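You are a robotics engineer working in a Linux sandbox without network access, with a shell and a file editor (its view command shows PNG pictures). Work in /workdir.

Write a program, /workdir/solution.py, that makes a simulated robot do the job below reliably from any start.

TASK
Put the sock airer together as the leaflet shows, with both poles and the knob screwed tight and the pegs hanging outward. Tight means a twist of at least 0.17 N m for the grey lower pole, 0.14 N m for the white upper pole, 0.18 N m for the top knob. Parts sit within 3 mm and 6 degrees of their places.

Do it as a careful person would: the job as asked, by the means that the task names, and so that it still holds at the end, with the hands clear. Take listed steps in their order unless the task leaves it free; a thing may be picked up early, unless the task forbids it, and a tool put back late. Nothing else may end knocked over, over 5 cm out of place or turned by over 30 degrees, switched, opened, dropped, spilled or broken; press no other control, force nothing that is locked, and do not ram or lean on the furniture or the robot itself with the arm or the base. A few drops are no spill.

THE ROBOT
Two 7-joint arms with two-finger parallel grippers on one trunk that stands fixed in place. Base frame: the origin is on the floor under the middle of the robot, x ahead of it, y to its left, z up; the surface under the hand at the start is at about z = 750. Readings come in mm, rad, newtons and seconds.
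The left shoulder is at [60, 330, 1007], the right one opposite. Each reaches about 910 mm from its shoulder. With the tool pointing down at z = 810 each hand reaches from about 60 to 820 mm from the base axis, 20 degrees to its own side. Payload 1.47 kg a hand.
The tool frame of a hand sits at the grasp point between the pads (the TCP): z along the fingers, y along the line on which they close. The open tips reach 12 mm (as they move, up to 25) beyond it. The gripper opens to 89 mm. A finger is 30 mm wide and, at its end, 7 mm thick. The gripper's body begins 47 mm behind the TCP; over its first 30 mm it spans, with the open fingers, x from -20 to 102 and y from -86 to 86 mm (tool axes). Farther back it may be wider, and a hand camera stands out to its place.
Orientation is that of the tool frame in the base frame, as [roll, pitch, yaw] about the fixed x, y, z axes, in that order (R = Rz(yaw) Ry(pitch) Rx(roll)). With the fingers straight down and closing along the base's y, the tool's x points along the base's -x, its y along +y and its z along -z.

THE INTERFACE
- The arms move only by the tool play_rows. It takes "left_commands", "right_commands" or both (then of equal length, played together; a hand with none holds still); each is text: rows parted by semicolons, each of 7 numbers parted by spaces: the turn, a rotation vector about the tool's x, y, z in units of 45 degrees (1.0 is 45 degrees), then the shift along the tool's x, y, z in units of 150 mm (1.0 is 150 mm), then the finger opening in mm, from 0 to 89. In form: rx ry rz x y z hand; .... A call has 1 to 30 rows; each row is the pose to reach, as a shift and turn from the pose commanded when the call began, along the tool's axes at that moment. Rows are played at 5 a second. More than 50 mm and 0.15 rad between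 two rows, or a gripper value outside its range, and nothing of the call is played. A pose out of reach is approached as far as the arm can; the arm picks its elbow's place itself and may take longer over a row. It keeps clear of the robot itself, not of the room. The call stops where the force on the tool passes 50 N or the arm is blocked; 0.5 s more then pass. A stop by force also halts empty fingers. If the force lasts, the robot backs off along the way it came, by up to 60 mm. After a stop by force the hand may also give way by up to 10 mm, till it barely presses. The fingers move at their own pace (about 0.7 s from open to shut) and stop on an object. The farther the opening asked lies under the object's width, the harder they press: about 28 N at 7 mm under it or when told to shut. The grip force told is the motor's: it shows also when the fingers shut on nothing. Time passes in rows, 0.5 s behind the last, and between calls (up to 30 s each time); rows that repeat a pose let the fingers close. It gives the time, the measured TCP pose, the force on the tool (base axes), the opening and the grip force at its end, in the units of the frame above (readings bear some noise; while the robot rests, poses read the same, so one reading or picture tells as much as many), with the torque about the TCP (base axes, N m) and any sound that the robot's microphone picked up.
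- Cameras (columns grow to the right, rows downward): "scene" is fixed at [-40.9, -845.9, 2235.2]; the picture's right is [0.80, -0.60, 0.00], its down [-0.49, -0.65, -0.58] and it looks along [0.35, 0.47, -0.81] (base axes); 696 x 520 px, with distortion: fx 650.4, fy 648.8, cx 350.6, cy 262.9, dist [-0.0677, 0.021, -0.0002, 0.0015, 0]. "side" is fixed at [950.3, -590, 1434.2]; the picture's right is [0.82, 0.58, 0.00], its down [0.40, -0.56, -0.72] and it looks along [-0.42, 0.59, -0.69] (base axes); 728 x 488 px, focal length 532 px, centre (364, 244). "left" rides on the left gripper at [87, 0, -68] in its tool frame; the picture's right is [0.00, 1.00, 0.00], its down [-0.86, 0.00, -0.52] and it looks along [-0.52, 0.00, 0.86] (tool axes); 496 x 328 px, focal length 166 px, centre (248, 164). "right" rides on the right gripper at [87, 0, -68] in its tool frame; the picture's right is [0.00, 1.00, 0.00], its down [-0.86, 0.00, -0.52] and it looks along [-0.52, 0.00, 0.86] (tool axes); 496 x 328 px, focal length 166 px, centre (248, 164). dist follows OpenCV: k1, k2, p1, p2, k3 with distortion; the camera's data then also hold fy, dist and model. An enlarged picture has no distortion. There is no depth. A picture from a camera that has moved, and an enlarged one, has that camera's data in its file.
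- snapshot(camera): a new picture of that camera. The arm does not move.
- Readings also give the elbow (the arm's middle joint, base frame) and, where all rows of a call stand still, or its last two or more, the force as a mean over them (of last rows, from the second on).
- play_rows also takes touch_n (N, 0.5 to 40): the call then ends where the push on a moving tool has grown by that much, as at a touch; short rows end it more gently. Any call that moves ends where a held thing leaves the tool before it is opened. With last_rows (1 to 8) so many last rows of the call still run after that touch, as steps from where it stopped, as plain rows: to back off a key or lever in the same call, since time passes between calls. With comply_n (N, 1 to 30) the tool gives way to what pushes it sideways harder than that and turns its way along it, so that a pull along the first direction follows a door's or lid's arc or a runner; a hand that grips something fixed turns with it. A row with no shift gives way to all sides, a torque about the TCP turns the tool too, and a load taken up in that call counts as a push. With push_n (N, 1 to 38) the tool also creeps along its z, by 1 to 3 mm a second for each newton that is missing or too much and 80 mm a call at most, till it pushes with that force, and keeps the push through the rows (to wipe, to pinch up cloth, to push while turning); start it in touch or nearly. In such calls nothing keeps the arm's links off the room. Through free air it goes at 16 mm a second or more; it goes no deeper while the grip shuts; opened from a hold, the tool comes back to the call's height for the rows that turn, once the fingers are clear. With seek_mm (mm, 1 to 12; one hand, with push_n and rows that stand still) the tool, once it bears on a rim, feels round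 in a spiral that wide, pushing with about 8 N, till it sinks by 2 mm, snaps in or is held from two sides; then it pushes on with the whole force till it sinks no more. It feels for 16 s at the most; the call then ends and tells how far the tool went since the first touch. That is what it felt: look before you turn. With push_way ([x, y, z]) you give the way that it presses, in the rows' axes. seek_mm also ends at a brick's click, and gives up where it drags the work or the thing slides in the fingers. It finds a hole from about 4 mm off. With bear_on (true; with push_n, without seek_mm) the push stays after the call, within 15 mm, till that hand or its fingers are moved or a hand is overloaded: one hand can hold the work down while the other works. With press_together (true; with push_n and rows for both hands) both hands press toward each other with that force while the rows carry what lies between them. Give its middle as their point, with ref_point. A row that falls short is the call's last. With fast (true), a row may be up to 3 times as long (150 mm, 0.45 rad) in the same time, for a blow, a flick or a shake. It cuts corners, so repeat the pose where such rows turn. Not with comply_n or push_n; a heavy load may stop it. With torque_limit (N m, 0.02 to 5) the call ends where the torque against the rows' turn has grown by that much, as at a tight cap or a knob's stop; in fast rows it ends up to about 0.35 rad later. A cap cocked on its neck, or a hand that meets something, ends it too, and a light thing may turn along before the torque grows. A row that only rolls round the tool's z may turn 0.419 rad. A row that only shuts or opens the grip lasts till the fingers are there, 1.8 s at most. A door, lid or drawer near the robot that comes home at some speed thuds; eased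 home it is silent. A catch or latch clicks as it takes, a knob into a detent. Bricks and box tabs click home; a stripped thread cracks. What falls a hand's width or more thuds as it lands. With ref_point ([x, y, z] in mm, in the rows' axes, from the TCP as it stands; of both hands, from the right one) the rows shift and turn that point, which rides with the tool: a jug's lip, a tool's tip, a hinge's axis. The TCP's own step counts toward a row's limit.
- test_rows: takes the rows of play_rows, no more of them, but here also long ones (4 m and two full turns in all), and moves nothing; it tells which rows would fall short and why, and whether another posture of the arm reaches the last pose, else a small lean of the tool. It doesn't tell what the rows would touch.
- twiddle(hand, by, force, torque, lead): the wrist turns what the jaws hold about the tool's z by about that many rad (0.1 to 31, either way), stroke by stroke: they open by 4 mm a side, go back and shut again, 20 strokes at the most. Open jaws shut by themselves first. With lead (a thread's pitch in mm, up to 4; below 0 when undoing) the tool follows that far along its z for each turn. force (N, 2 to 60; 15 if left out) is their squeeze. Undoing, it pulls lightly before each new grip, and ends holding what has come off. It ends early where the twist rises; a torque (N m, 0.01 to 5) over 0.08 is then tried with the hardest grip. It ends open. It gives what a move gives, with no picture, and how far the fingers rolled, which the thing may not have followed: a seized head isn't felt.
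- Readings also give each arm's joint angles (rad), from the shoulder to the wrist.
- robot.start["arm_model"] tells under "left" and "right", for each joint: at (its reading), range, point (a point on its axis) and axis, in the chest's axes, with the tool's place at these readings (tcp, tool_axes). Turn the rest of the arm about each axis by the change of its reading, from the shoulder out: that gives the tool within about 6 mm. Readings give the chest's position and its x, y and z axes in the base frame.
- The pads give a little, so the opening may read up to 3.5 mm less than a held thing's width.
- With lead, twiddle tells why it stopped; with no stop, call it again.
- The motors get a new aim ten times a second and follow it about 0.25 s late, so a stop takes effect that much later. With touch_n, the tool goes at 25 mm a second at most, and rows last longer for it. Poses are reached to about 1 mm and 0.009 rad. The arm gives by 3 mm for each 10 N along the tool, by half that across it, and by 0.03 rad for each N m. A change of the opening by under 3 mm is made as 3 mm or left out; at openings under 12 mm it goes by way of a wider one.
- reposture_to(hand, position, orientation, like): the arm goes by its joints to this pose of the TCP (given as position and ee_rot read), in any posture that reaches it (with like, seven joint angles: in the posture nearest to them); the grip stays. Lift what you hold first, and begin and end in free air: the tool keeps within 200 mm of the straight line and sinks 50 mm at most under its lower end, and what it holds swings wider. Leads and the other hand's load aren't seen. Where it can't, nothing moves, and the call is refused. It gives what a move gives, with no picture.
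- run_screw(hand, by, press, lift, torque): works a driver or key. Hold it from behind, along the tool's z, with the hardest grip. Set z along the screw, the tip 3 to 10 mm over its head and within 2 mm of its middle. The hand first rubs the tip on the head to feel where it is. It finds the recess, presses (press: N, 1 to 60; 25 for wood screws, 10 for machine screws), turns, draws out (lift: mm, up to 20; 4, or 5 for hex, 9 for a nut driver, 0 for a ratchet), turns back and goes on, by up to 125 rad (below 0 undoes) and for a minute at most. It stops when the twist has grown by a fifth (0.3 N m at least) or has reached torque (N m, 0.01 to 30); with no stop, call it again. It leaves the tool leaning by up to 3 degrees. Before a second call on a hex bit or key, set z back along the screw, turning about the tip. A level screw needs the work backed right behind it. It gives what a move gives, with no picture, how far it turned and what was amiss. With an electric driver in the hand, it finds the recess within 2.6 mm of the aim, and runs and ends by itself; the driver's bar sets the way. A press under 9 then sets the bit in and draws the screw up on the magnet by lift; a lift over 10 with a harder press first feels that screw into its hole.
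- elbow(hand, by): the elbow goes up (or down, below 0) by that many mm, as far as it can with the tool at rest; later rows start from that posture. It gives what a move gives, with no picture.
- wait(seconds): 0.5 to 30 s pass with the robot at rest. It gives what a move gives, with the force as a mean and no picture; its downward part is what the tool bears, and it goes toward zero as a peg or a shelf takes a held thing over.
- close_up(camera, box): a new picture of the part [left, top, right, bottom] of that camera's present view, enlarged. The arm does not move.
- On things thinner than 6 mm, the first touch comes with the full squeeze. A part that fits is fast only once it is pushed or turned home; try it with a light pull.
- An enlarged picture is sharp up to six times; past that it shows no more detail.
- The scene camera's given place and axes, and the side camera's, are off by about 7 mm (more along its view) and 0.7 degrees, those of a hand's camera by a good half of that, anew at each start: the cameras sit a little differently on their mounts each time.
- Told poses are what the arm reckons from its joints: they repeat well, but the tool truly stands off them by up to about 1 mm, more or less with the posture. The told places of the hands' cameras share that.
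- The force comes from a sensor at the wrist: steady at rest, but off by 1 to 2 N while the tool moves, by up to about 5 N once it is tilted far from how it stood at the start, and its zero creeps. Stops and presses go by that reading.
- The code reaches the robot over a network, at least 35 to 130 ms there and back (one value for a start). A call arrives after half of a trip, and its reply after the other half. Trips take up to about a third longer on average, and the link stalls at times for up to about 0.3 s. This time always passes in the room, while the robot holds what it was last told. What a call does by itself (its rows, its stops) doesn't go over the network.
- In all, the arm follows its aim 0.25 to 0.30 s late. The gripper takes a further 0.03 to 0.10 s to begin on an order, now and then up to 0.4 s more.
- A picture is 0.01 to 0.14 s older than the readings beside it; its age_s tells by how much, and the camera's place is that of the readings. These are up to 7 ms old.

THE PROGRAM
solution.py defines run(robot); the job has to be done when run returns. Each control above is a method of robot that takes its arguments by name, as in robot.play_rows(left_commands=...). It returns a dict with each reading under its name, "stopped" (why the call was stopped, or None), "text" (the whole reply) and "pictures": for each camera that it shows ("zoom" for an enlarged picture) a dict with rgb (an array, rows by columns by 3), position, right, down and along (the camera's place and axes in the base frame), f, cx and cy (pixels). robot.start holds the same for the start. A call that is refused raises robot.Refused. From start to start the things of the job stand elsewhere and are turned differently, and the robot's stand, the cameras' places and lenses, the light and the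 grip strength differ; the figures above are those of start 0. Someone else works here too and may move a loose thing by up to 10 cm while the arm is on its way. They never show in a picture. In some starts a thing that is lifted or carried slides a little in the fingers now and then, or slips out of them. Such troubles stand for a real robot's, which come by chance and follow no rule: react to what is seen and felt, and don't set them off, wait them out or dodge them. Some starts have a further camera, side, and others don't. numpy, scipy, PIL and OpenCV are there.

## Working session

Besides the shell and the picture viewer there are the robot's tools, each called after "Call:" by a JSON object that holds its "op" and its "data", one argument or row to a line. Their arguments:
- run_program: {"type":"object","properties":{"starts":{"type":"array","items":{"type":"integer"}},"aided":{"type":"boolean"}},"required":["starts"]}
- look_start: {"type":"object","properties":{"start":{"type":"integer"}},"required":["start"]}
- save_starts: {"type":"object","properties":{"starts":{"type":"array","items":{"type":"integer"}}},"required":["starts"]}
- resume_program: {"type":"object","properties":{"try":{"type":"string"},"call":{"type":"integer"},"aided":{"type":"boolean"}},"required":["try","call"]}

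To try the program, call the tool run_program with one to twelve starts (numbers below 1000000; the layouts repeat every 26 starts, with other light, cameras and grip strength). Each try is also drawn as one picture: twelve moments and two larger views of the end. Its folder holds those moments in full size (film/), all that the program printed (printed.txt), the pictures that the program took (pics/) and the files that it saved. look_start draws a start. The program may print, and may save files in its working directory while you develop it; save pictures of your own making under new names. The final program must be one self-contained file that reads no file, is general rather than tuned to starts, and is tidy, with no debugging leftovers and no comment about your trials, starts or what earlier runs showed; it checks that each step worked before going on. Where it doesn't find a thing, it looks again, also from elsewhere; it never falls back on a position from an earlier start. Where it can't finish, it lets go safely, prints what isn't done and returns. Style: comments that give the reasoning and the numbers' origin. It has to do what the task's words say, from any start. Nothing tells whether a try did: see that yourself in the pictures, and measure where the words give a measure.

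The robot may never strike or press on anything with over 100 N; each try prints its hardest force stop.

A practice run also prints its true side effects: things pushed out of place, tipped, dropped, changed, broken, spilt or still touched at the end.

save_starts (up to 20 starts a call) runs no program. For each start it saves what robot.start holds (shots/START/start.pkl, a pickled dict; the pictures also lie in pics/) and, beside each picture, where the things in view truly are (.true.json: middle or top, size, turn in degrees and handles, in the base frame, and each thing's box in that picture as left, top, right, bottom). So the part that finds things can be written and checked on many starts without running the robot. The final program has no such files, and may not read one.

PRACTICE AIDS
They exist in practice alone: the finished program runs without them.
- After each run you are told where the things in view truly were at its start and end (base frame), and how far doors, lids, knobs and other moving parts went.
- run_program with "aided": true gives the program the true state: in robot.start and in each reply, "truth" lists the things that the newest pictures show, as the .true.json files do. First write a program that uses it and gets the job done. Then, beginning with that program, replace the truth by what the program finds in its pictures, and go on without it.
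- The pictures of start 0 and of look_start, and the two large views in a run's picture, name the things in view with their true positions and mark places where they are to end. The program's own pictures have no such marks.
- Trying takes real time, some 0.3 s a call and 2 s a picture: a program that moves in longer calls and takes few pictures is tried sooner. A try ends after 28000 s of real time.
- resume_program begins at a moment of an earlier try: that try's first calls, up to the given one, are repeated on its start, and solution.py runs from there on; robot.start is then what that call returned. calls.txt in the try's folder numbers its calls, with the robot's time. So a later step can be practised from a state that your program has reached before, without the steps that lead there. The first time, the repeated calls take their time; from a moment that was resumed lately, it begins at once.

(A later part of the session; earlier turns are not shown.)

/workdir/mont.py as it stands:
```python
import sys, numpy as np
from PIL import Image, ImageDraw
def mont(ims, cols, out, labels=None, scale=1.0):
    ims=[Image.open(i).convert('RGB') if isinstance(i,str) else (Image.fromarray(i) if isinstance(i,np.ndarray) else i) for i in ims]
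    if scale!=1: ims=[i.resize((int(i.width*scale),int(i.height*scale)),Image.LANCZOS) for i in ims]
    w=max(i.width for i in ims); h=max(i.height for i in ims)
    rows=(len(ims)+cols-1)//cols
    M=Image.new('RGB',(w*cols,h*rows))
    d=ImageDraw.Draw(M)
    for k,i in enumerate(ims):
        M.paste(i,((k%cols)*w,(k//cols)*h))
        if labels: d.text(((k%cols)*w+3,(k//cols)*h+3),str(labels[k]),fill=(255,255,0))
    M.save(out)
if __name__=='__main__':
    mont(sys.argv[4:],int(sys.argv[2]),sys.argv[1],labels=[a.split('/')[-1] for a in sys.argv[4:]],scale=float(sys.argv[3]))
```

View /workdir/pics/a.png

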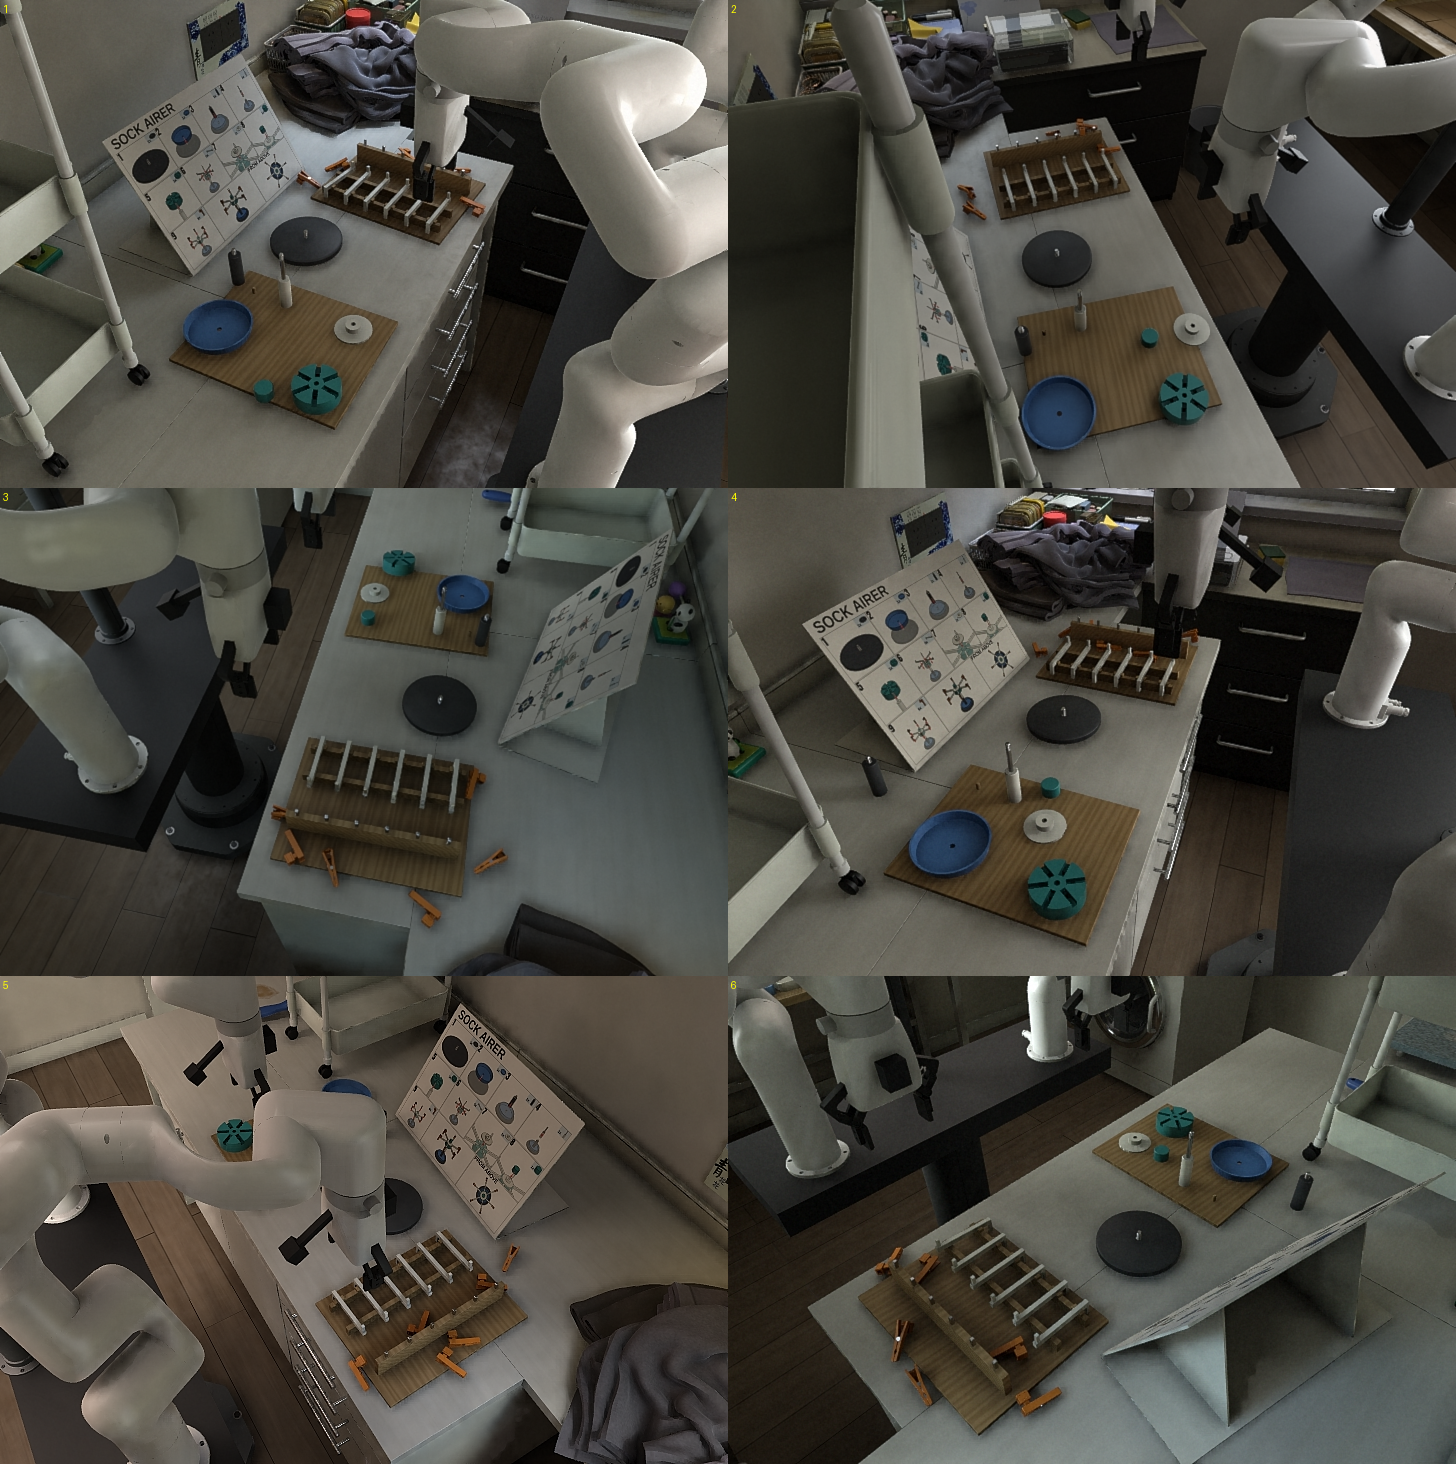

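View /workdir/pics/b.png

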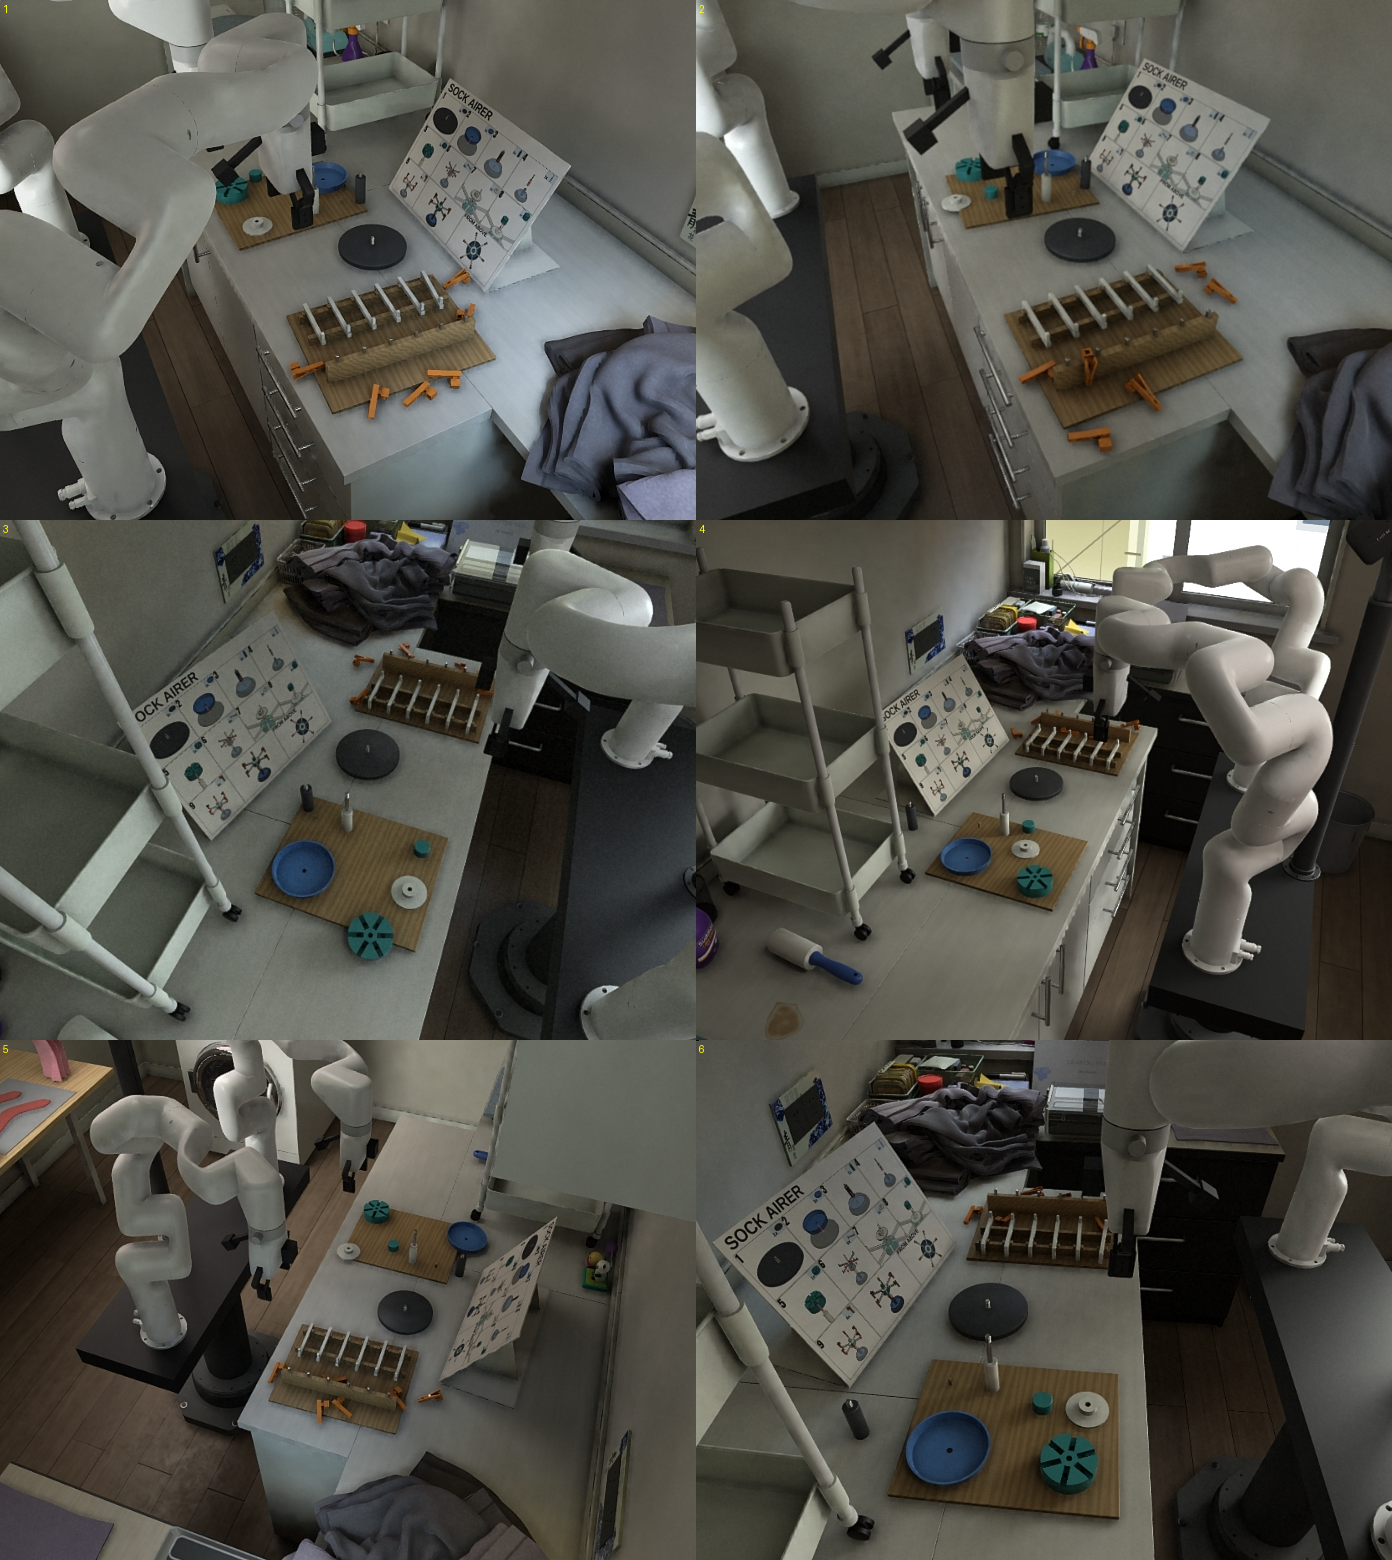

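```bash
cd /workdir; cat > solution.py <<'EOF'
import json, time, numpy as np
def run(robot):
    s = robot.start
    for i,(cam,box) in enumerate([('side',[70,50,310,290]),('side',[80,120,200,200]),('side',[160,70,280,150]),('side',[130,160,250,240]),('side',[150,215,240,275]),('side',[200,130,320,210]),('side',[190,170,310,250])]):
        t=time.time()
        r = robot.close_up(camera=cam, box=box)
        print(time.time()-t, list(r.keys()))
    t=time.time()
    r=robot.play_rows(left_commands="0 0 0 0 0 0.1 80; 0 0 0.2 0 0 0.2 80")
    print(time.time()-t, r['text'], list(r.keys()), list(r['pictures']))
    r=robot.test_rows(left_commands="0 0 2 0 0 0.1 80; 0 0 4 0 0 0.2 80")
    print(r)
    r=robot.test_rows(left_commands="0 0 -2 0 0 0.1 80; 0 0 -4 0 0 0.2 80")
    print(r)
    r=robot.test_rows(right_commands="0 0 0 -5 0 0.1 80")
    print(r)
    r=robot.snapshot(camera='left'); print({k:v for k,v in r.items() if k!='pictures'})
    r=robot.wait(seconds=1); print({k:v for k,v in r.items() if k!='pictures'})
EOF
```

```text
(no output)
```

Call:
{"op": "run_program", "data": {
  "starts": [4],
  "aided": true
}}

```text
start 4: the program crashed; ended at 1 s after 8 calls; force stops 0; side effects: none; picture: runs/003_start4/film.png
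truly, at the start (base frame, mm): airer foot middle [615.0, -81.0, 767.0], turned 30.0 degrees; drip dish middle [654.0, 276.0, 767.0], turned 89.0 degrees; slotted hub middle [470.0, 298.0, 772.0], turned 28.0 degrees; lock disc middle [537.0, 192.0, 766.0], turned 87.0 degrees; airer arm middle [450.0, -271.0, 781.0], turned -90.0 degrees; hanging peg middle [618.0, -373.0, 764.0], turned 114.0 degrees; airer arm middle [500.0, -271.0, 781.0], turned -90.0 degrees; hanging peg middle [451.0, -483.0, 758.0], turned 3.0 degrees; airer arm middle [550.0, -271.0, 781.0], turned -90.0 degrees; hanging peg middle [700.0, -454.0, 764.0], turned -160.0 degrees; airer arm middle [600.0, -271.0, 781.0], turned -90.0 degrees; hanging peg middle [523.0, -355.0, 764.0], turned -85.0 degrees; airer arm middle [650.0, -271.0, 781.0], turned -90.0 degrees; hanging peg middle [776.0, -321.0, 756.0], turned 34.0 degrees; airer arm middle [700.0, -271.0, 781.0], turned -90.0 degrees; hanging peg middle [728.0, -403.0, 763.0], turned 23.0 degrees
truly, at the end (base frame, mm): airer foot middle [615.0, -81.0, 767.0], turned 30.0 degrees; drip dish middle [654.0, 276.0, 767.0], turned 89.0 degrees; slotted hub middle [470.0, 298.0, 772.0], turned 28.0 degrees; lock disc middle [537.0, 192.0, 766.0], turned 87.0 degrees; airer arm middle [450.0, -271.0, 781.0], turned -90.0 degrees; hanging peg middle [618.0, -373.0, 764.0], turned 114.0 degrees; airer arm middle [500.0, -271.0, 781.0], turned -90.0 degrees; hanging peg middle [451.0, -483.0, 758.0], turned 3.0 degrees; airer arm middle [550.0, -271.0, 781.0], turned -90.0 degrees; hanging peg middle [700.0, -454.0, 764.0], turned -160.0 degrees; airer arm middle [600.0, -271.0, 781.0], turned -90.0 degrees; hanging peg middle [523.0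, -355.0, 764.0], turned -85.0 degrees; airer arm middle [650.0, -271.0, 781.0], turned -90.0 degrees; hanging peg middle [776.0, -321.0, 756.0], turned 34.0 degrees; airer arm middle [700.0, -271.0, 781.0], turned -90.0 degrees; hanging peg middle [728.0, -403.0, 763.0], turned 23.0 degrees
0.9590144157409668 ['stopped', 'text', '2.03 times; it has an f, cx and cy of its own', 'truth', 'pictures']
0.611647367477417 ['stopped', 'text', '6.07 times; it has an f, cx and cy of its own', 'truth', 'pictures']
0.6302759647369385 ['stopped', 'text', '6.07 times; it has an f, cx and cy of its own', 'truth', 'pictures']
0.5233585834503174 ['stopped', 'text', '6.07 times; it has an f, cx and cy of its own', 'truth', 'pictures']
0.5366559028625488 ['stopped', 'text', '8.09 times; it has an f, cx and cy of its own', 'truth', 'pictures']
0.5898256301879883 ['stopped', 'text', '6.07 times; it has an f, cx and cy of its own', 'truth', 'pictures']
0.5331144332885742 ['stopped', 'text', '6.07 times; it has an f, cx and cy of its own', 'truth', 'pictures']
Traceback (most recent call last):
  File "solution.py", line 9, in run
    r=robot.play_rows(left_commands="0 0 0 0 0 0.1 80; 0 0 0.2 0 0 0.2 80")
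Refused: row 2 steps farther than a row can; nothing moved
```

```bash
cd /workdir; cut -c1-700 runs/002_start4/printed.txt; python3 mont.py pics/a.png 2 1 runs/002_start4/pics/00[2-7]_zoom.png
```

```text
cut: runs/002_start4/printed.txt: No such file or directory
Traceback (most recent call last):
  File "/workdir/mont.py", line 15, in <module>
    mont(sys.argv[4:],int(sys.argv[2]),sys.argv[1],labels=[a.split('/')[-1] for a in sys.argv[4:]],scale=float(sys.argv[3]))
    ~~~~^^^^^^^^^^^^^^^^^^^^^^^^^^^^^^^^^^^^^^^^^^^^^^^^^^^^^^^^^^^^^^^^^^^^^^^^^^^^^^^^^^^^^^^^^^^^^^^^^^^^^^^^^^^^^^^^^^^^
  File "/workdir/mont.py", line 4, in mont
    ims=[Image.open(i).convert('RGB') if isinstance(i,str) else (Image.fromarray(i) if isinstance(i,np.ndarray) else i) for i in ims]
         ~~~~~~~~~~^^^
FileNotFoundError: [Errno 2] No such file or directory: 'runs/002_start4/pics/00[2-7]_zoom.png'
```

View /workdir/pics/a.png

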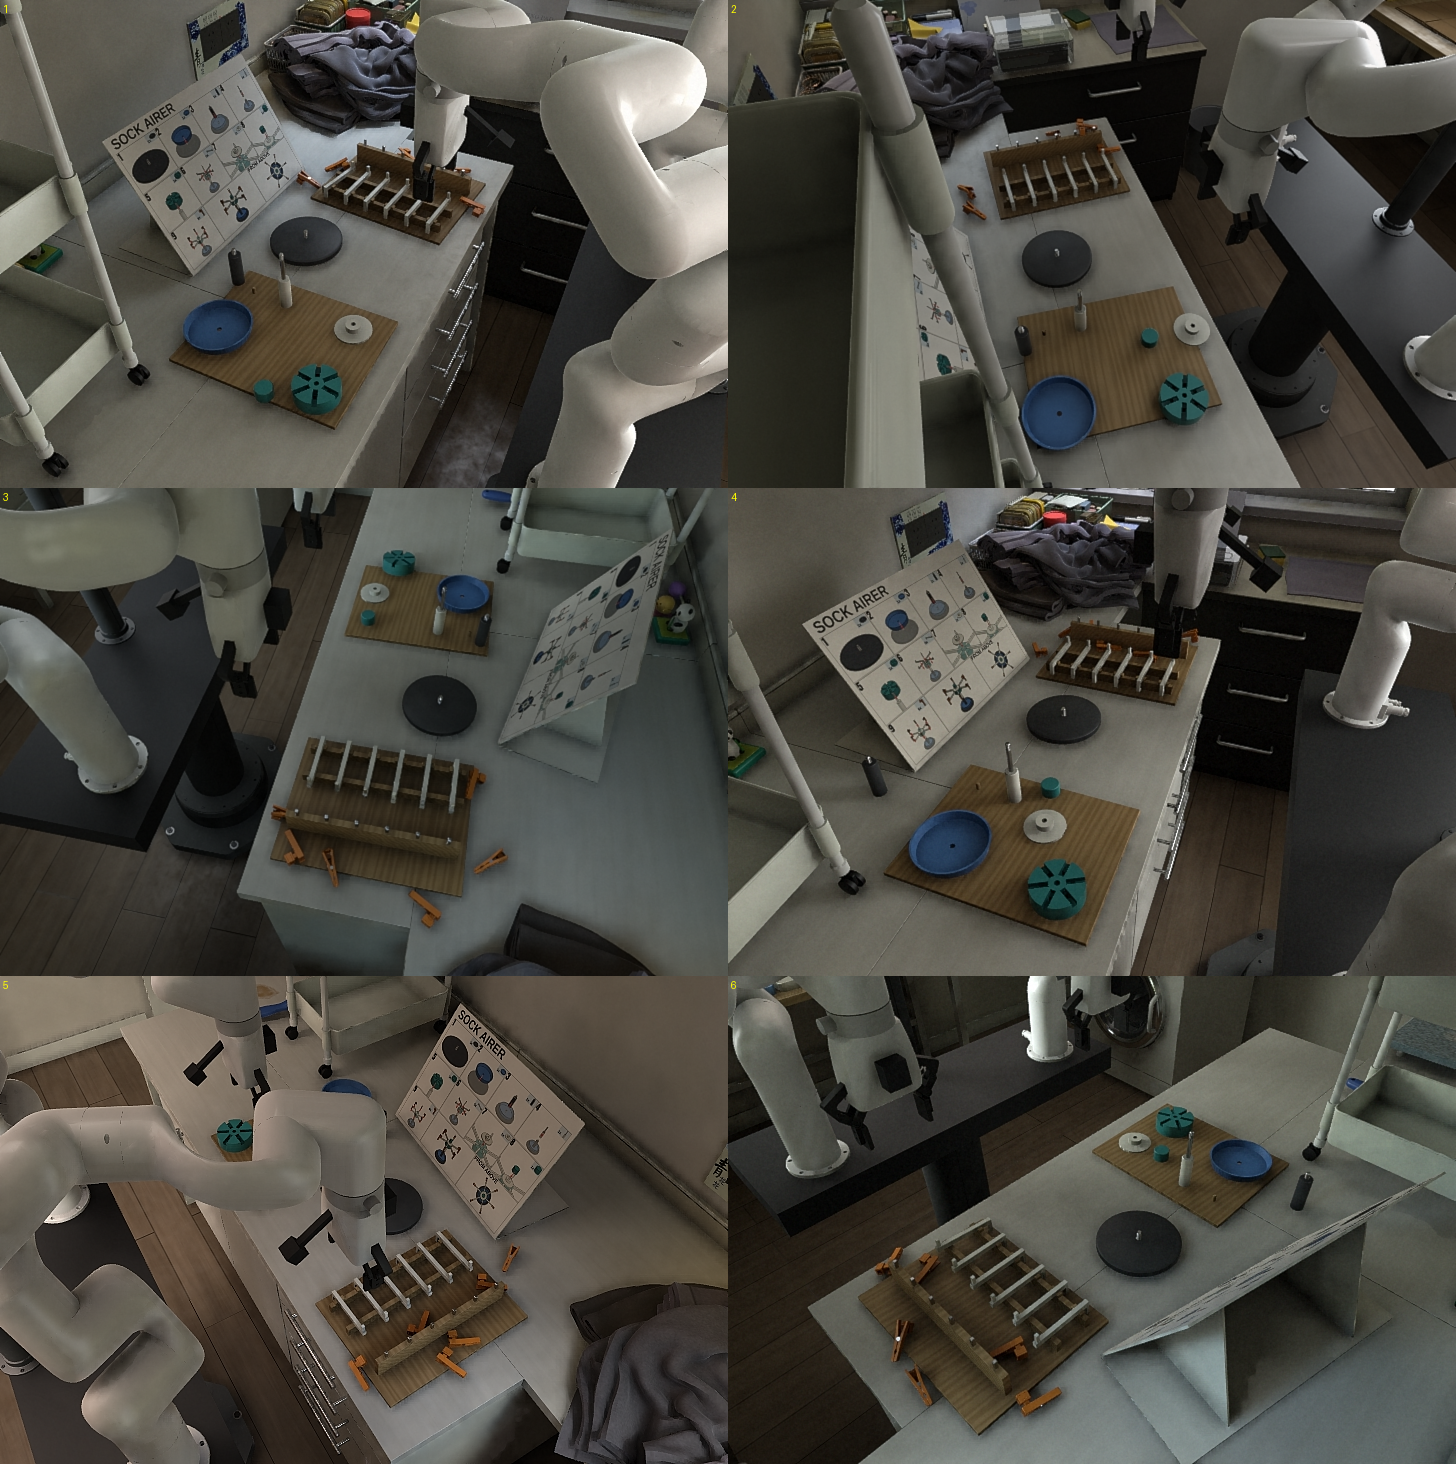

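```bash
cd /workdir; python3 mont.py pics/a.png 2 1 runs/003_start4/pics/00[2-7]_zoom.png
```

```text
(no output)
```

View /workdir/pics/a.png

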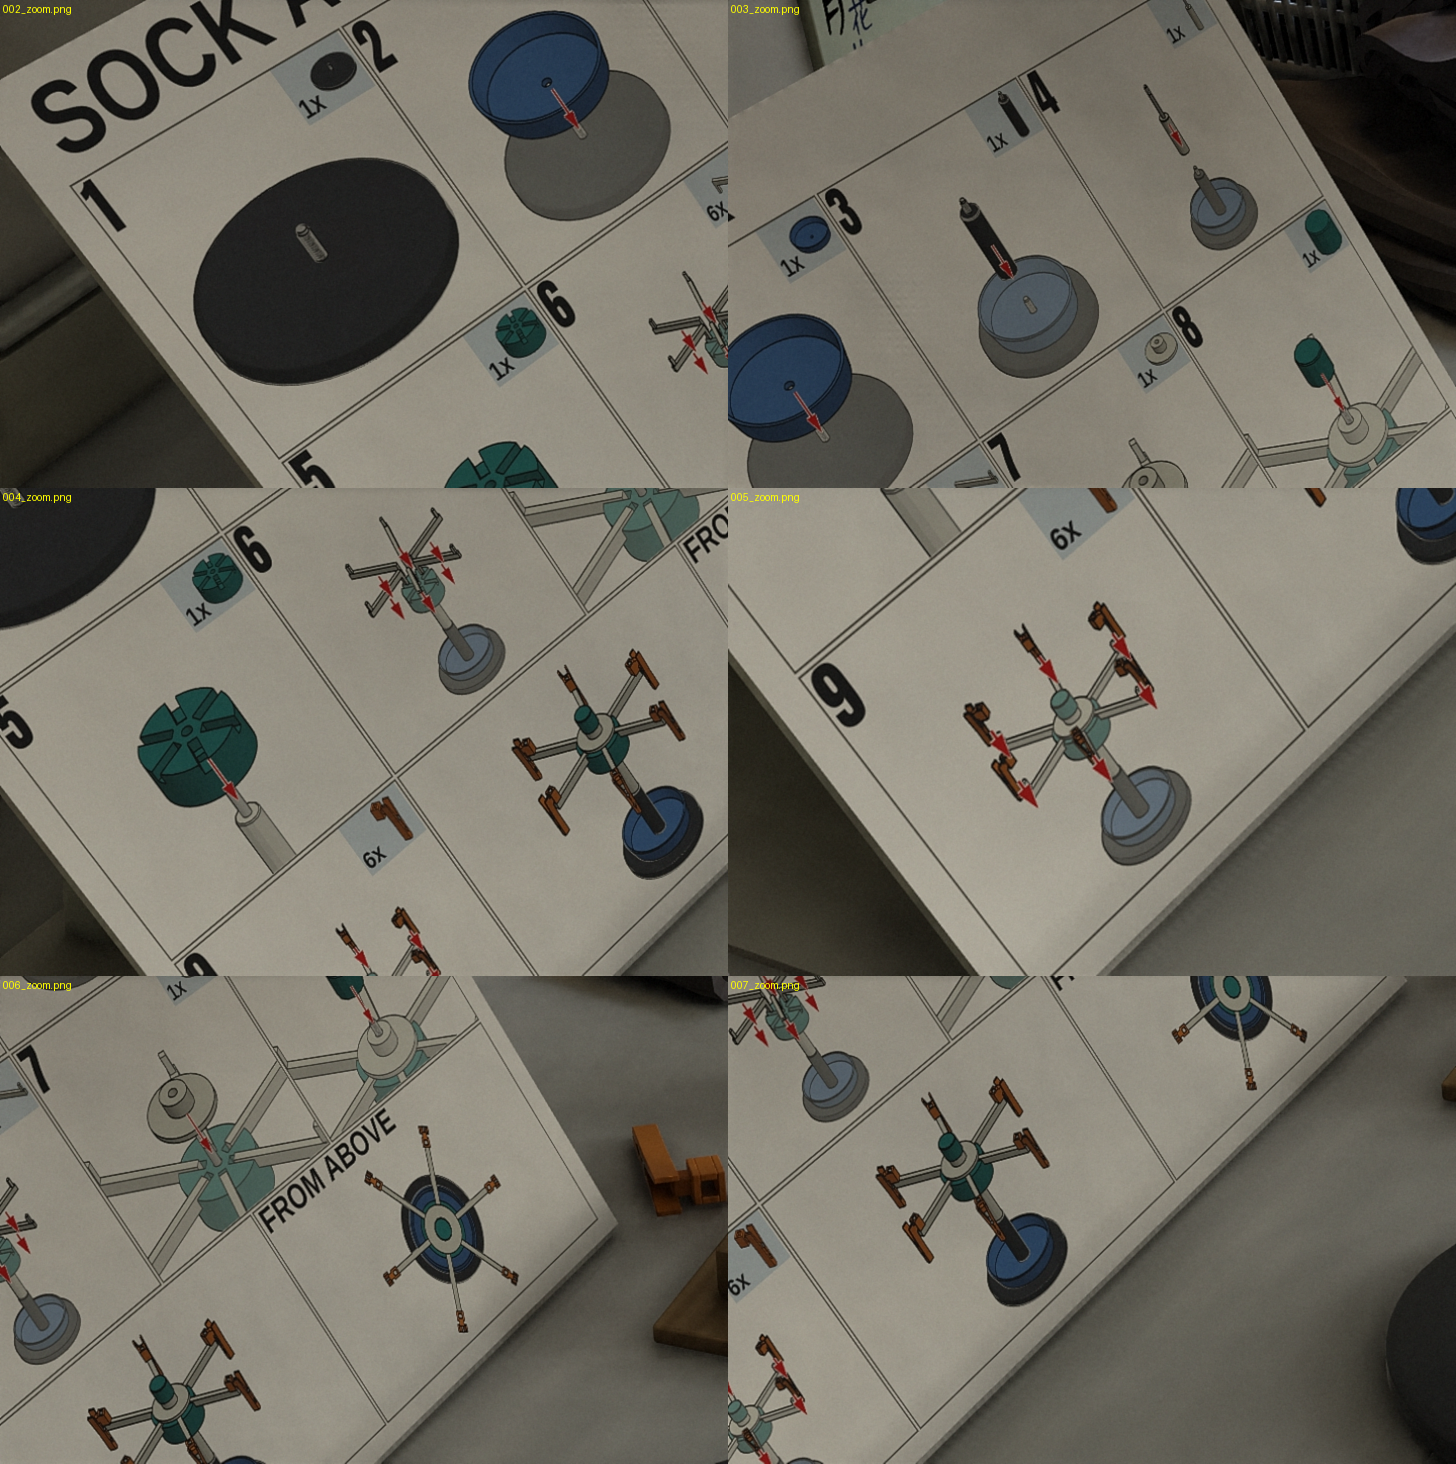

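```bash
mkdir -p /workdir/dev && cd /workdir; cat > dev/base0.py <<'EOF'
import json, time, pickle, numpy as np, cv2
from scipy.spatial.transform import Rotation as Rot
np.set_printoptions(precision=2, suppress=True, linewidth=160)
DOWN=np.diag([-1.,1,-1])
def rz(a): return Rot.from_rotvec([0,0,a]).as_matrix()
def ry(a): return Rot.from_rotvec([0,a,0]).as_matrix()
def rx(a): return Rot.from_rotvec([a,0,0]).as_matrix()
D=np.pi/180
class Hand:
    def __init__(s, robot, side):
        s.robot=robot; s.side=side; s.read(robot.start); s.cp=s.p.copy(); s.cR=s.R.copy(); s.open=min(89,s.width)
    def read(s,r):
        k=s.side
        s.p=np.array(r[k+'_position']); s.R=Rot.from_euler('xyz',r[k+'_ee_rot']).as_matrix()
        s.F=np.array(r[k+'_force']); s.width=r[k+'_grip_width']; s.q=np.array(r[k+'_joint angles']); s.last=r
    def row(s,p,R,o):
        d=s.cR.T@(p-s.cp)/150; w=Rot.from_matrix(s.cR.T@R).as_rotvec()/(np.pi/4)
        return ' '.join('%.5f'%v for v in [*w,*d])+' %.1f'%o
    def move(s,p=None,R=None,o=None,step=40,turn=0.14,hold=0,**kw):
        p=s.cp if p is None else np.array(p,float); R=s.cR if R is None else R
        if o is not None: s.open=o
        p0,R0=s.cp.copy(),s.cR.copy(); w=Rot.from_matrix(R0.T@R).as_rotvec()
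        n=int(max(1,np.ceil(np.linalg.norm(p-p0)/step),np.ceil(np.linalg.norm(w)/turn)))
        poses=[(p0+(p-p0)*i/n,R0@Rot.from_rotvec(w*i/n).as_matrix()) for i in range(1,n+1)]+[(p,R)]*hold
        while poses:
            c,poses=poses[:30],poses[30:]
            t=time.time()
            r=s.robot.play_rows(**{s.side+'_commands':';'.join(s.row(a,b,s.open) for a,b in c)},**kw)
            s.read(r); s.cp,s.cR=c[-1]
            print('move',s.side,'%.1fs'%(time.time()-t),len(c),'clock',r['clock'],'p',s.p,'err',s.p-s.cp,Rot.from_matrix(s.cR.T@s.R).as_rotvec()/D,'q',s.q,'F',s.F,'w',s.width,r['stopped'],list(r.get('pictures',{})))
            if r['stopped'] or kw.get('push_n'):
                print(r['text']); s.cp=s.p.copy(); s.cR=s.R.copy(); break
        return r
    def snap(s): return s.robot.snapshot(camera=s.side)['pictures'][s.side]
    def zoom(s,P,half=41):
        c=s.p+s.R@np.array([87,0,-68.]); v=s.R.T@(np.array(P)-c)
        z=v@[-.519,0,.855]; u=248+166.1*v[1]/z; w=164+166.1*(v@[-.855,0,-.519])/z
        box=[int(u-half),int(w-half*.66),int(u+half),int(w+half*.66)]
        return s.robot.close_up(camera=s.side,box=box)['pictures']['zoom']
    def lookat(s,P,dist,yaw=0,tilt=0):
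        R=rz(yaw*D)@DOWN@ry(tilt*D)
        a=R@np.array([-.519,0,.855]); c=np.array(P)-a*dist
        return s.move(c-R@np.array([87,0,-68.]),R)
EOF
cat > dev/t.py <<'EOF'
def run(robot):
    L=Hand(robot,'left'); Rr=Hand(robot,'right')
    r=robot.test_rows(left_commands="0 0 2 0 0 0.1 80; 0 0 4 0 0 0.2 80"); r.pop('truth',0)
    print(r)
    r=robot.test_rows(left_commands="0 0 -2 0 0 0.1 80; 0 0 -4 0 0 0.2 80"); print(r['text'])
    r=robot.test_rows(right_commands="0 0 2 0 0 0.1 80; 0 0 4 0 0 0.2 80"); print(r['text'])
    r=robot.test_rows(right_commands="0 0 -2 0 0 0.1 80; 0 0 -4 0 0 0.2 80"); print(r['text'])
    r=robot.test_rows(right_commands="0 0 0 -5 0 0.1 80"); print(r['text'])
    r=robot.wait(seconds=1); print(r['text'])
    data=[]
    def shot(H,Ps,half=41):
        d=dict(side=H.side,p=H.p,R=H.R,q=H.q,w=H.width,pics=[H.snap()])
        for P in Ps: d['pics'].append(H.zoom(P,half))
        data.append(d)
    peg=[524,-448,792]
    for yaw,tilt in [(0,0),(45,0),(90,0),(-30,0),(0,30),(60,-20)]:
        Rr.lookat(peg,200,yaw,tilt); shot(Rr,[peg,[484,-542,756],[589,-507,763],[541,-360,785]])
    for yaw,tilt in [(0,-15),(0,30),(90,0)]:
        Rr.lookat([491,-324,781],190,yaw,tilt); shot(Rr,[[491,-324,781]],70)
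    hub=[545,260,786]
    for yaw,tilt in [(0,0),(0,31),(30,0),(-45,0),(-90,0)]:
        L.lookat(hub,220,yaw,tilt); shot(L,[hub,[472,137,766]],50)
    print(L.last['text'])
    pickle.dump(data,open('data.pkl','wb'))
EOF
cat dev/base0.py dev/t.py > solution.py
```

```text
(no output)
```

Call:
{"op": "run_program", "data": {
  "starts": [2],
  "aided": true
}}

```text
start 2: the program ran to its end; ended at 39 s after 71 calls; force stops 0; side effects: none; picture: runs/004_start2/film.png
truly, at the start (base frame, mm): airer foot middle [676.0, -104.0, 767.0], turned 168.0 degrees; drip dish middle [751.0, 222.0, 767.0], turned 172.0 degrees; slotted hub middle [545.0, 260.0, 772.0], turned 5.0 degrees; lock disc middle [472.0, 137.0, 766.0], turned 42.0 degrees; airer arm middle [491.0, -324.0, 781.0], turned -89.0 degrees; hanging peg middle [524.0, -448.0, 792.0], turned -100.0 degrees; airer arm middle [541.0, -323.0, 781.0], turned -89.0 degrees; hanging peg middle [589.0, -507.0, 763.0], turned -64.0 degrees; airer arm middle [591.0, -322.0, 781.0], turned -89.0 degrees; hanging peg middle [484.0, -542.0, 756.0], turned 72.0 degrees; airer arm middle [641.0, -321.0, 781.0], turned -89.0 degrees; hanging peg middle [461.0, -418.0, 764.0], turned 95.0 degrees; airer arm middle [691.0, -319.0, 781.0], turned -89.0 degrees; hanging peg middle [839.0, -362.0, 758.0], turned -59.0 degrees; airer arm middle [741.0, -318.0, 781.0], turned -89.0 degrees; hanging peg middle [829.0, -284.0, 758.0], turned 136.0 degrees
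truly, at the end (base frame, mm): airer foot middle [676.0, -104.0, 767.0], turned 168.0 degrees; drip dish middle [751.0, 222.0, 767.0], turned 172.0 degrees; slotted hub middle [545.0, 260.0, 772.0], turned 5.0 degrees; lock disc middle [472.0, 137.0, 766.0], turned 42.0 degrees; airer arm middle [491.0, -324.0, 781.0], turned -89.0 degrees; hanging peg middle [524.0, -448.0, 792.0], turned -100.0 degrees; airer arm middle [541.0, -323.0, 781.0], turned -89.0 degrees; hanging peg middle [589.0, -507.0, 763.0], turned -64.0 degrees; airer arm middle [591.0, -322.0, 781.0], turned -89.0 degrees; hanging peg middle [484.0, -542.0, 756.0], turned 72.0 degrees; airer arm middle [641.0, -321.0, 781.0], turned -89.0 degrees; hanging peg middle [461.0, -418.0, 764.0], turned 95.0 degrees; airer arm middle [691.0, -319.0, 781.0], turned -89.0 degrees; hanging peg middle [839.0, -362.0, 758.0], turned -59.0 degrees; airer arm middle [741.0, -318.0, 781.0], turned -89.0 degrees; hanging peg middle [829.0, -284.0, 758.0], turned 136.0 degrees
 []
move right 2.5s 10 clock 19.2 p [ 498.7 -492.   883.6] err [0.21 0.18 0.56] [ 0.06 -0.11 -0.07] q [ 0.39  0.16 -0.91  2.19  0.61  0.94  1.2 ] F [ 0.2 -0.3  0.3] w 88.8 None []
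move right 2.2s 8 clock 22.0 p [ 455.  -324.3  868.6] err [-0.34 -0.3  -0.63] [ 0.06 -0.01  0.09] q [-0.23 -0.25  0.27  2.7   0.13  0.43  3.06] F [ 0.1 -0.1  0.1] w 88.8 None []
move right 1.5s 6 clock 24.3 p [ 528.2 -323.5  868.5] err [ 0.03  0.5  -0.1 ] [0.07 0.19 0.03] q [-2.44 -0.75  2.21  1.57  0.46  1.65  2.8 ] F [-0.1  0.   0.1] w 88.8 None []
move right 2.6s 12 clock 27.4 p [ 491.5 -335.6  875.4] err [ 0.5   0.01 -0.05] [ 0.09  0.17 -0.22] q [-2.16  0.    2.15  2.33 -0.01  0.81  1.56] F [ 0.  -0.2 -0.1] w 88.8 None []
move left 1.6s 6 clock 29.3 p [518.  260.2 906.2] err [0.18 0.2  0.1 ] [ 0.09  0.11 -0.09] q [ 0.3   0.05 -0.15  2.16  0.01  0.93 -3.  ] F [ 0.1 -0.1  0. ] w 88.8 None []
move left 1.5s 4 clock 31.1 p [583.4 260.2 902. ] err [-0.16  0.2  -0.94] [ 0.02 -0.    0.02] q [ 0.14  0.76 -0.06  1.13  0.09  1.8  -3.06] F [ 0.4  0.1 -0.1] w 88.8 None []
move left 1.6s 6 clock 33.0 p [520.6 245.9 905.9] err [-0.86 -0.51 -0.2 ] [ 0.09 -0.   -0.11] q [ 0.29  0.07 -0.11  2.15  0.01  0.93 -2.44] F [-0.2  0.1 -0.2] w 88.8 None []
move left 4.0s 10 clock 37.6 p [525.8 278.7 906.5] err [ 0.02 -0.52  0.4 ] [-0.02 -0.23  0.07] q [-1.21  1.12  1.74  2.05 -1.1   1.5  -3.06] F [ 0.  -0.5  0.1] w 88.8 None []
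move left 1.2s 6 clock 38.9 p [528.5 280.8 905.9] err [-16.5   -6.38  -0.2 ] [  0.01  -0.25 -37.83] q [-0.95  1.81  2.11  2.01 -1.58  2.16 -3.06] F [0.4 0.4 0.1] w 88.8 None []
clock: 38.9
left_position: [528.5, 280.8, 905.9]
left_ee_rot: [-3.14, 0.004, 2.231]
left_force: [0.4, 0.4, 0.1]
left_wrist_torque: [-0.04, 0.04, -0.01]
left_grip_width: 88.8
left_grip_force: 0.1
left_joint angles: [-0.953, 1.815, 2.114, 2.012, -1.576, 2.157, -3.063]
left_elbow: [265.0, 541.1, 962.2]
left hand out of reach, approached as far as the arm can: row 2 (row 2: joint 7 at its end (1 is at the shoulder); short by 4.0 mm and 0.14 rad)
right_position: [491.5, -335.7, 875.3]
right_ee_rot: [3.142, -0.004, -1.571]
right_force: [0.1, 0.0, 0.0]
right_wrist_torque: [0.0, 0.0, 0.0]
right_grip_width: 88.8
right_grip_force: 0.1
right_joint angles: [-2.161, 0.0, 2.149, 2.325, -0.005, 0.815, 1.562]
right_elbow: [112.9, -329.9, 1300.1]
left joints allow a turn about the tool's z of: [0.0, -6.109]
chest position: [-0.1, -0.1, 1007.0]
chest axes: [[1.0, -0.0001, 0.0], [0.0001, 1.0, -0.0001], [0.0, 0.0001, 1.0]]
```

```bash
cd /workdir; d=$(ls -d runs/* | tail -1); echo $d; cut -c1-600 $d/printed.txt; ls $d
```

```text
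runs/004_start2
{'stopped': None, 'text': 'left hand would fall short: row 1, 2 (row 1: joint 7 at its end (1 is at the shoulder); short by 1.0 mm and 0.157 rad; another posture of the arm reaches the last pose)', 'left hand would fall short': 'row 1, 2 (row 1: joint 7 at its end (1 is at the shoulder); short by 1.0 mm and 0.157 rad; another posture of the arm reaches the last pose)', 'pictures': {}}
every row is in reach
right hand would fall short: row 1, 2 (row 1: the arm would meet the robot's body; short by 3.0 mm and 0.314 rad; another posture of the arm reaches the last pose)
every row is in reach
right hand would fall short: row 1 (row 1: the arm is stretched; short by 483.0 mm and 0.0 rad; no clear posture reaches the last pose from here)
clock: 1.8
left_position: [453.3, 95.6, 1029.8]
left_ee_rot: [3.142, -0.002, -3.14]
left_force: [0.0, 0.2, 0.0]
left_mean force: [0.01, 0.06, -0.02]
left_wrist_torque: [-0.03, -0.01, 0.0]
left_grip_width: 88.8
left_grip_force: 0.1
left_joint angles: [0.499, -0.07, 0.037, 1.937, 0.003, 1.274, -2.604]
left_elbow: [87.2, 313.0, 1303.1]
right_position: [440.0, -362.7, 1068.4]
right_ee_rot: [-3.141, -0.002, -3.138]
right_force: [0.0, 0.0, 0.0]
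right_mean force: [0.0, 0.0, -0.01]
right_wrist_torque: [0.01, 0.0, 0.0]
right_grip_width: 88.8
right_grip_force: 0.1
right_joint angles: [-1.049, -0.492, 0.756, 2.07, 0.332, 1.452, 2.74]
right_elbow: [39.1, -221.0, 1282.9]
chest position: [-0.1, -0.1, 1007.0]
chest axes: [[1.0, 0.0, 0.0], [0.0, 1.0, 0.0], [0.0, 0.0, 1.0]]
move right 1.7s 6 clock 3.6 p [ 507.6 -447.1  894.9] err [ 0.4  0.9 -0.1] [-0.09  0.17 -0.43] q [-1.18  0.11  0.94  2.18 -0.11  0.9   2.96] F [-0.1  0.   0. ] w 88.8 None []
move right 1.4s 6 clock 5.8 p [ 512.4 -460.1  895.5] err [ 0.28 -0.22  0.5 ] [-0.03  0.11 -0.13] q [-1.28  0.17  1.03  2.15 -0.18  0.92  2.21] F [ 0.   0.  -0.1] w 88.8 None []
move right 1.4s 6 clock 8.0 p [ 523.9 -465.2  894.7] err [-0.1 -0.4 -0.3] [0.09 0.11 0.01] q [-1.35  0.28  1.12  2.1  -0.31  0.94  1.52] F [-0.1 -0.2  0.2] w 88.8 None []
move right 4.9s 15 clock 14.1 p [ 509.7 -439.6  894.8] err [ 0.25  0.   -0.2 ] [-0.09 -0.17 -0.  ] q [ 1.13  0.41 -1.45  2.16  0.49  0.98  3.06] F [-0.3 -0.1  0.1] w 88.8 None []
move right 1.6s 6 clock 16.2 p [ 561.1 -448.4  889.9] err [ 0.15 -0.4   0.3 ] [ 0.14 -0.15 -0.08] q [ 0.39  0.88 -0.93  1.29  0.43  1.75  2.62] F [ 0.  -0.4  0.2] w 88.8 None []
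move right 2.5s 10 clock 19.2 p [ 498.7 -492.   883.6] err [0.21 0.18 0.56] [ 0.06 -0.11 -0.07] q [ 0.39  0.16 -0.91  2.19  0.61  0.94  1.2 ] F [ 0.2 -0.3  0.3] w 88.8 None []
move right 2.2s 8 clock 22.0 p [ 455.  -324.3  868.6] err [-0.34 -0.3  -0.63] [ 0.06 -0.01  0.09] q [-0.23 -0.25  0.27  2.7   0.13  0.43  3.06] F [ 0.1 -0.1  0.1] w 88.8 None []
move right 1.5s 6 clock 24.3 p [ 528.2 -323.5  868.5] err [ 0.03  0.5  -0.1 ] [0.07 0.19 0.03] q [-2.44 -0.75  2.21  1.57  0.46  1.65  2.8 ] F [-0.1  0.   0.1] w 88.8 None []
move right 2.6s 12 clock 27.4 p [ 491.5 -335.6  875.4] err [ 0.5   0.01 -0.05] [ 0.09  0.17 -0.22] q [-2.16  0.    2.15  2.33 -0.01  0.81  1.56] F [ 0.  -0.2 -0.1] w 88.8 None []
move left 1.6s 6 clock 29.3 p [518.  260.2 906.2] err [0.18 0.2  0.1 ] [ 0.09  0.11 -0.09] q [ 0.3   0.05 -0.15  2.16  0.01  0.93 -3.  ] F [ 0.1 -0.1  0. ] w 88.8 None []
move left 1.5s 4 clock 31.1 p [583.4 260.2 902. ] err [-0.16  0.2  -0.94] [ 0.02 -0.    0.02] q [ 0.14  0.76 -0.06  1.13  0.09  1.8  -3.06] F [ 0.4  0.1 -0.1] w 88.8 None []
move left 1.6s 6 clock 33.0 p [520.6 245.9 905.9] err [-0.86 -0.51 -0.2 ] [ 0.09 -0.   -0.11] q [ 0.29  0.07 -0.11  2.15  0.01  0.93 -2.44] F [-0.2  0.1 -0.2] w 88.8 None []
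move left 4.0s 10 clock 37.6 p [525.8 278.7 906.5] err [ 0.02 -0.52  0.4 ] [-0.02 -0.23  0.07] q [-1.21  1.12  1.74  2.05 -1.1   1.5  -3.06] F [ 0.  -0.5  0.1] w 88.8 None []
move left 1.2s 6 clock 38.9 p [528.5 280.8 905.9] err [-16.5   -6.38  -0.2 ] [  0.01  -0.25 -37.83] q [-0.95  1.81  2.11  2.01 -1.58  2.16 -3.06] F [0.4 0.4 0.1] w 88.8 None []
clock: 38.9
left_position: [528.5, 280.8, 905.9]
left_ee_rot: [-3.14, 0.004, 2.231]
left_force: [0.4, 0.4, 0.1]
left_wrist_torque: [-0.04, 0.04, -0.01]
left_grip_width: 88.8
left_grip_force: 0.1
left_joint angles: [-0.953, 1.815, 2.114, 2.012, -1.576, 2.157, -3.063]
left_elbow: [265.0, 541.1, 962.2]
left hand out of reach, approached as far as the arm can: row 2 (row 2: joint 7 at its end (1 is at the shoulder); short by 4.0 mm and 0.14 rad)
right_position: [491.5, -335.7, 875.3]
right_ee_rot: [3.142, -0.004, -1.571]
right_force: [0.1, 0.0, 0.0]
right_wrist_torque: [0.0, 0.0, 0.0]
right_grip_width: 88.8
right_grip_force: 0.1
right_joint angles: [-2.161, 0.0, 2.149, 2.325, -0.005, 0.815, 1.562]
right_elbow: [112.9, -329.9, 1300.1]
left joints allow a turn about the tool's z of: [0.0, -6.109]
chest position: [-0.1, -0.1, 1007.0]
chest axes: [[1.0, -0.0001, 0.0], [0.0001, 1.0, -0.0001], [0.0, 0.0001, 1.0]]
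calls.txt
data.pkl
film
film.png
pics
printed.txt
solution.py
```

```bash
cd /workdir; python3 -c "
import pickle,mont
D=pickle.load(open('runs/004_start2/data.pkl','rb'))
mont.mont([p['rgb'] for d in D[:6] for p in d['pics'][1:4]],3,'pics/a.png')
mont.mont([p['rgb'] for d in D[6:9] for p in d['pics']]+[d['pics'][4]['rgb'] for d in D[:6]]+[p['rgb'] for d in D[9:11] for p in d['pics']],3,'pics/b.png')
print([(p['f'],p['cx'],p['cy'],p['rgb'].shape) for p in D[0]['pics']])
"
```

```text
[(166.1, 248.0, 164.0, (328, 496, 3)), (990.5, 254.0, 167.0, (328, 496, 3)), (1004.6, 707.7, 424.1, (328, 496, 3)), (990.5, 486.5, 11.9, (328, 496, 3)), (1004.6, -151.2, 115.6, (328, 496, 3))]
```

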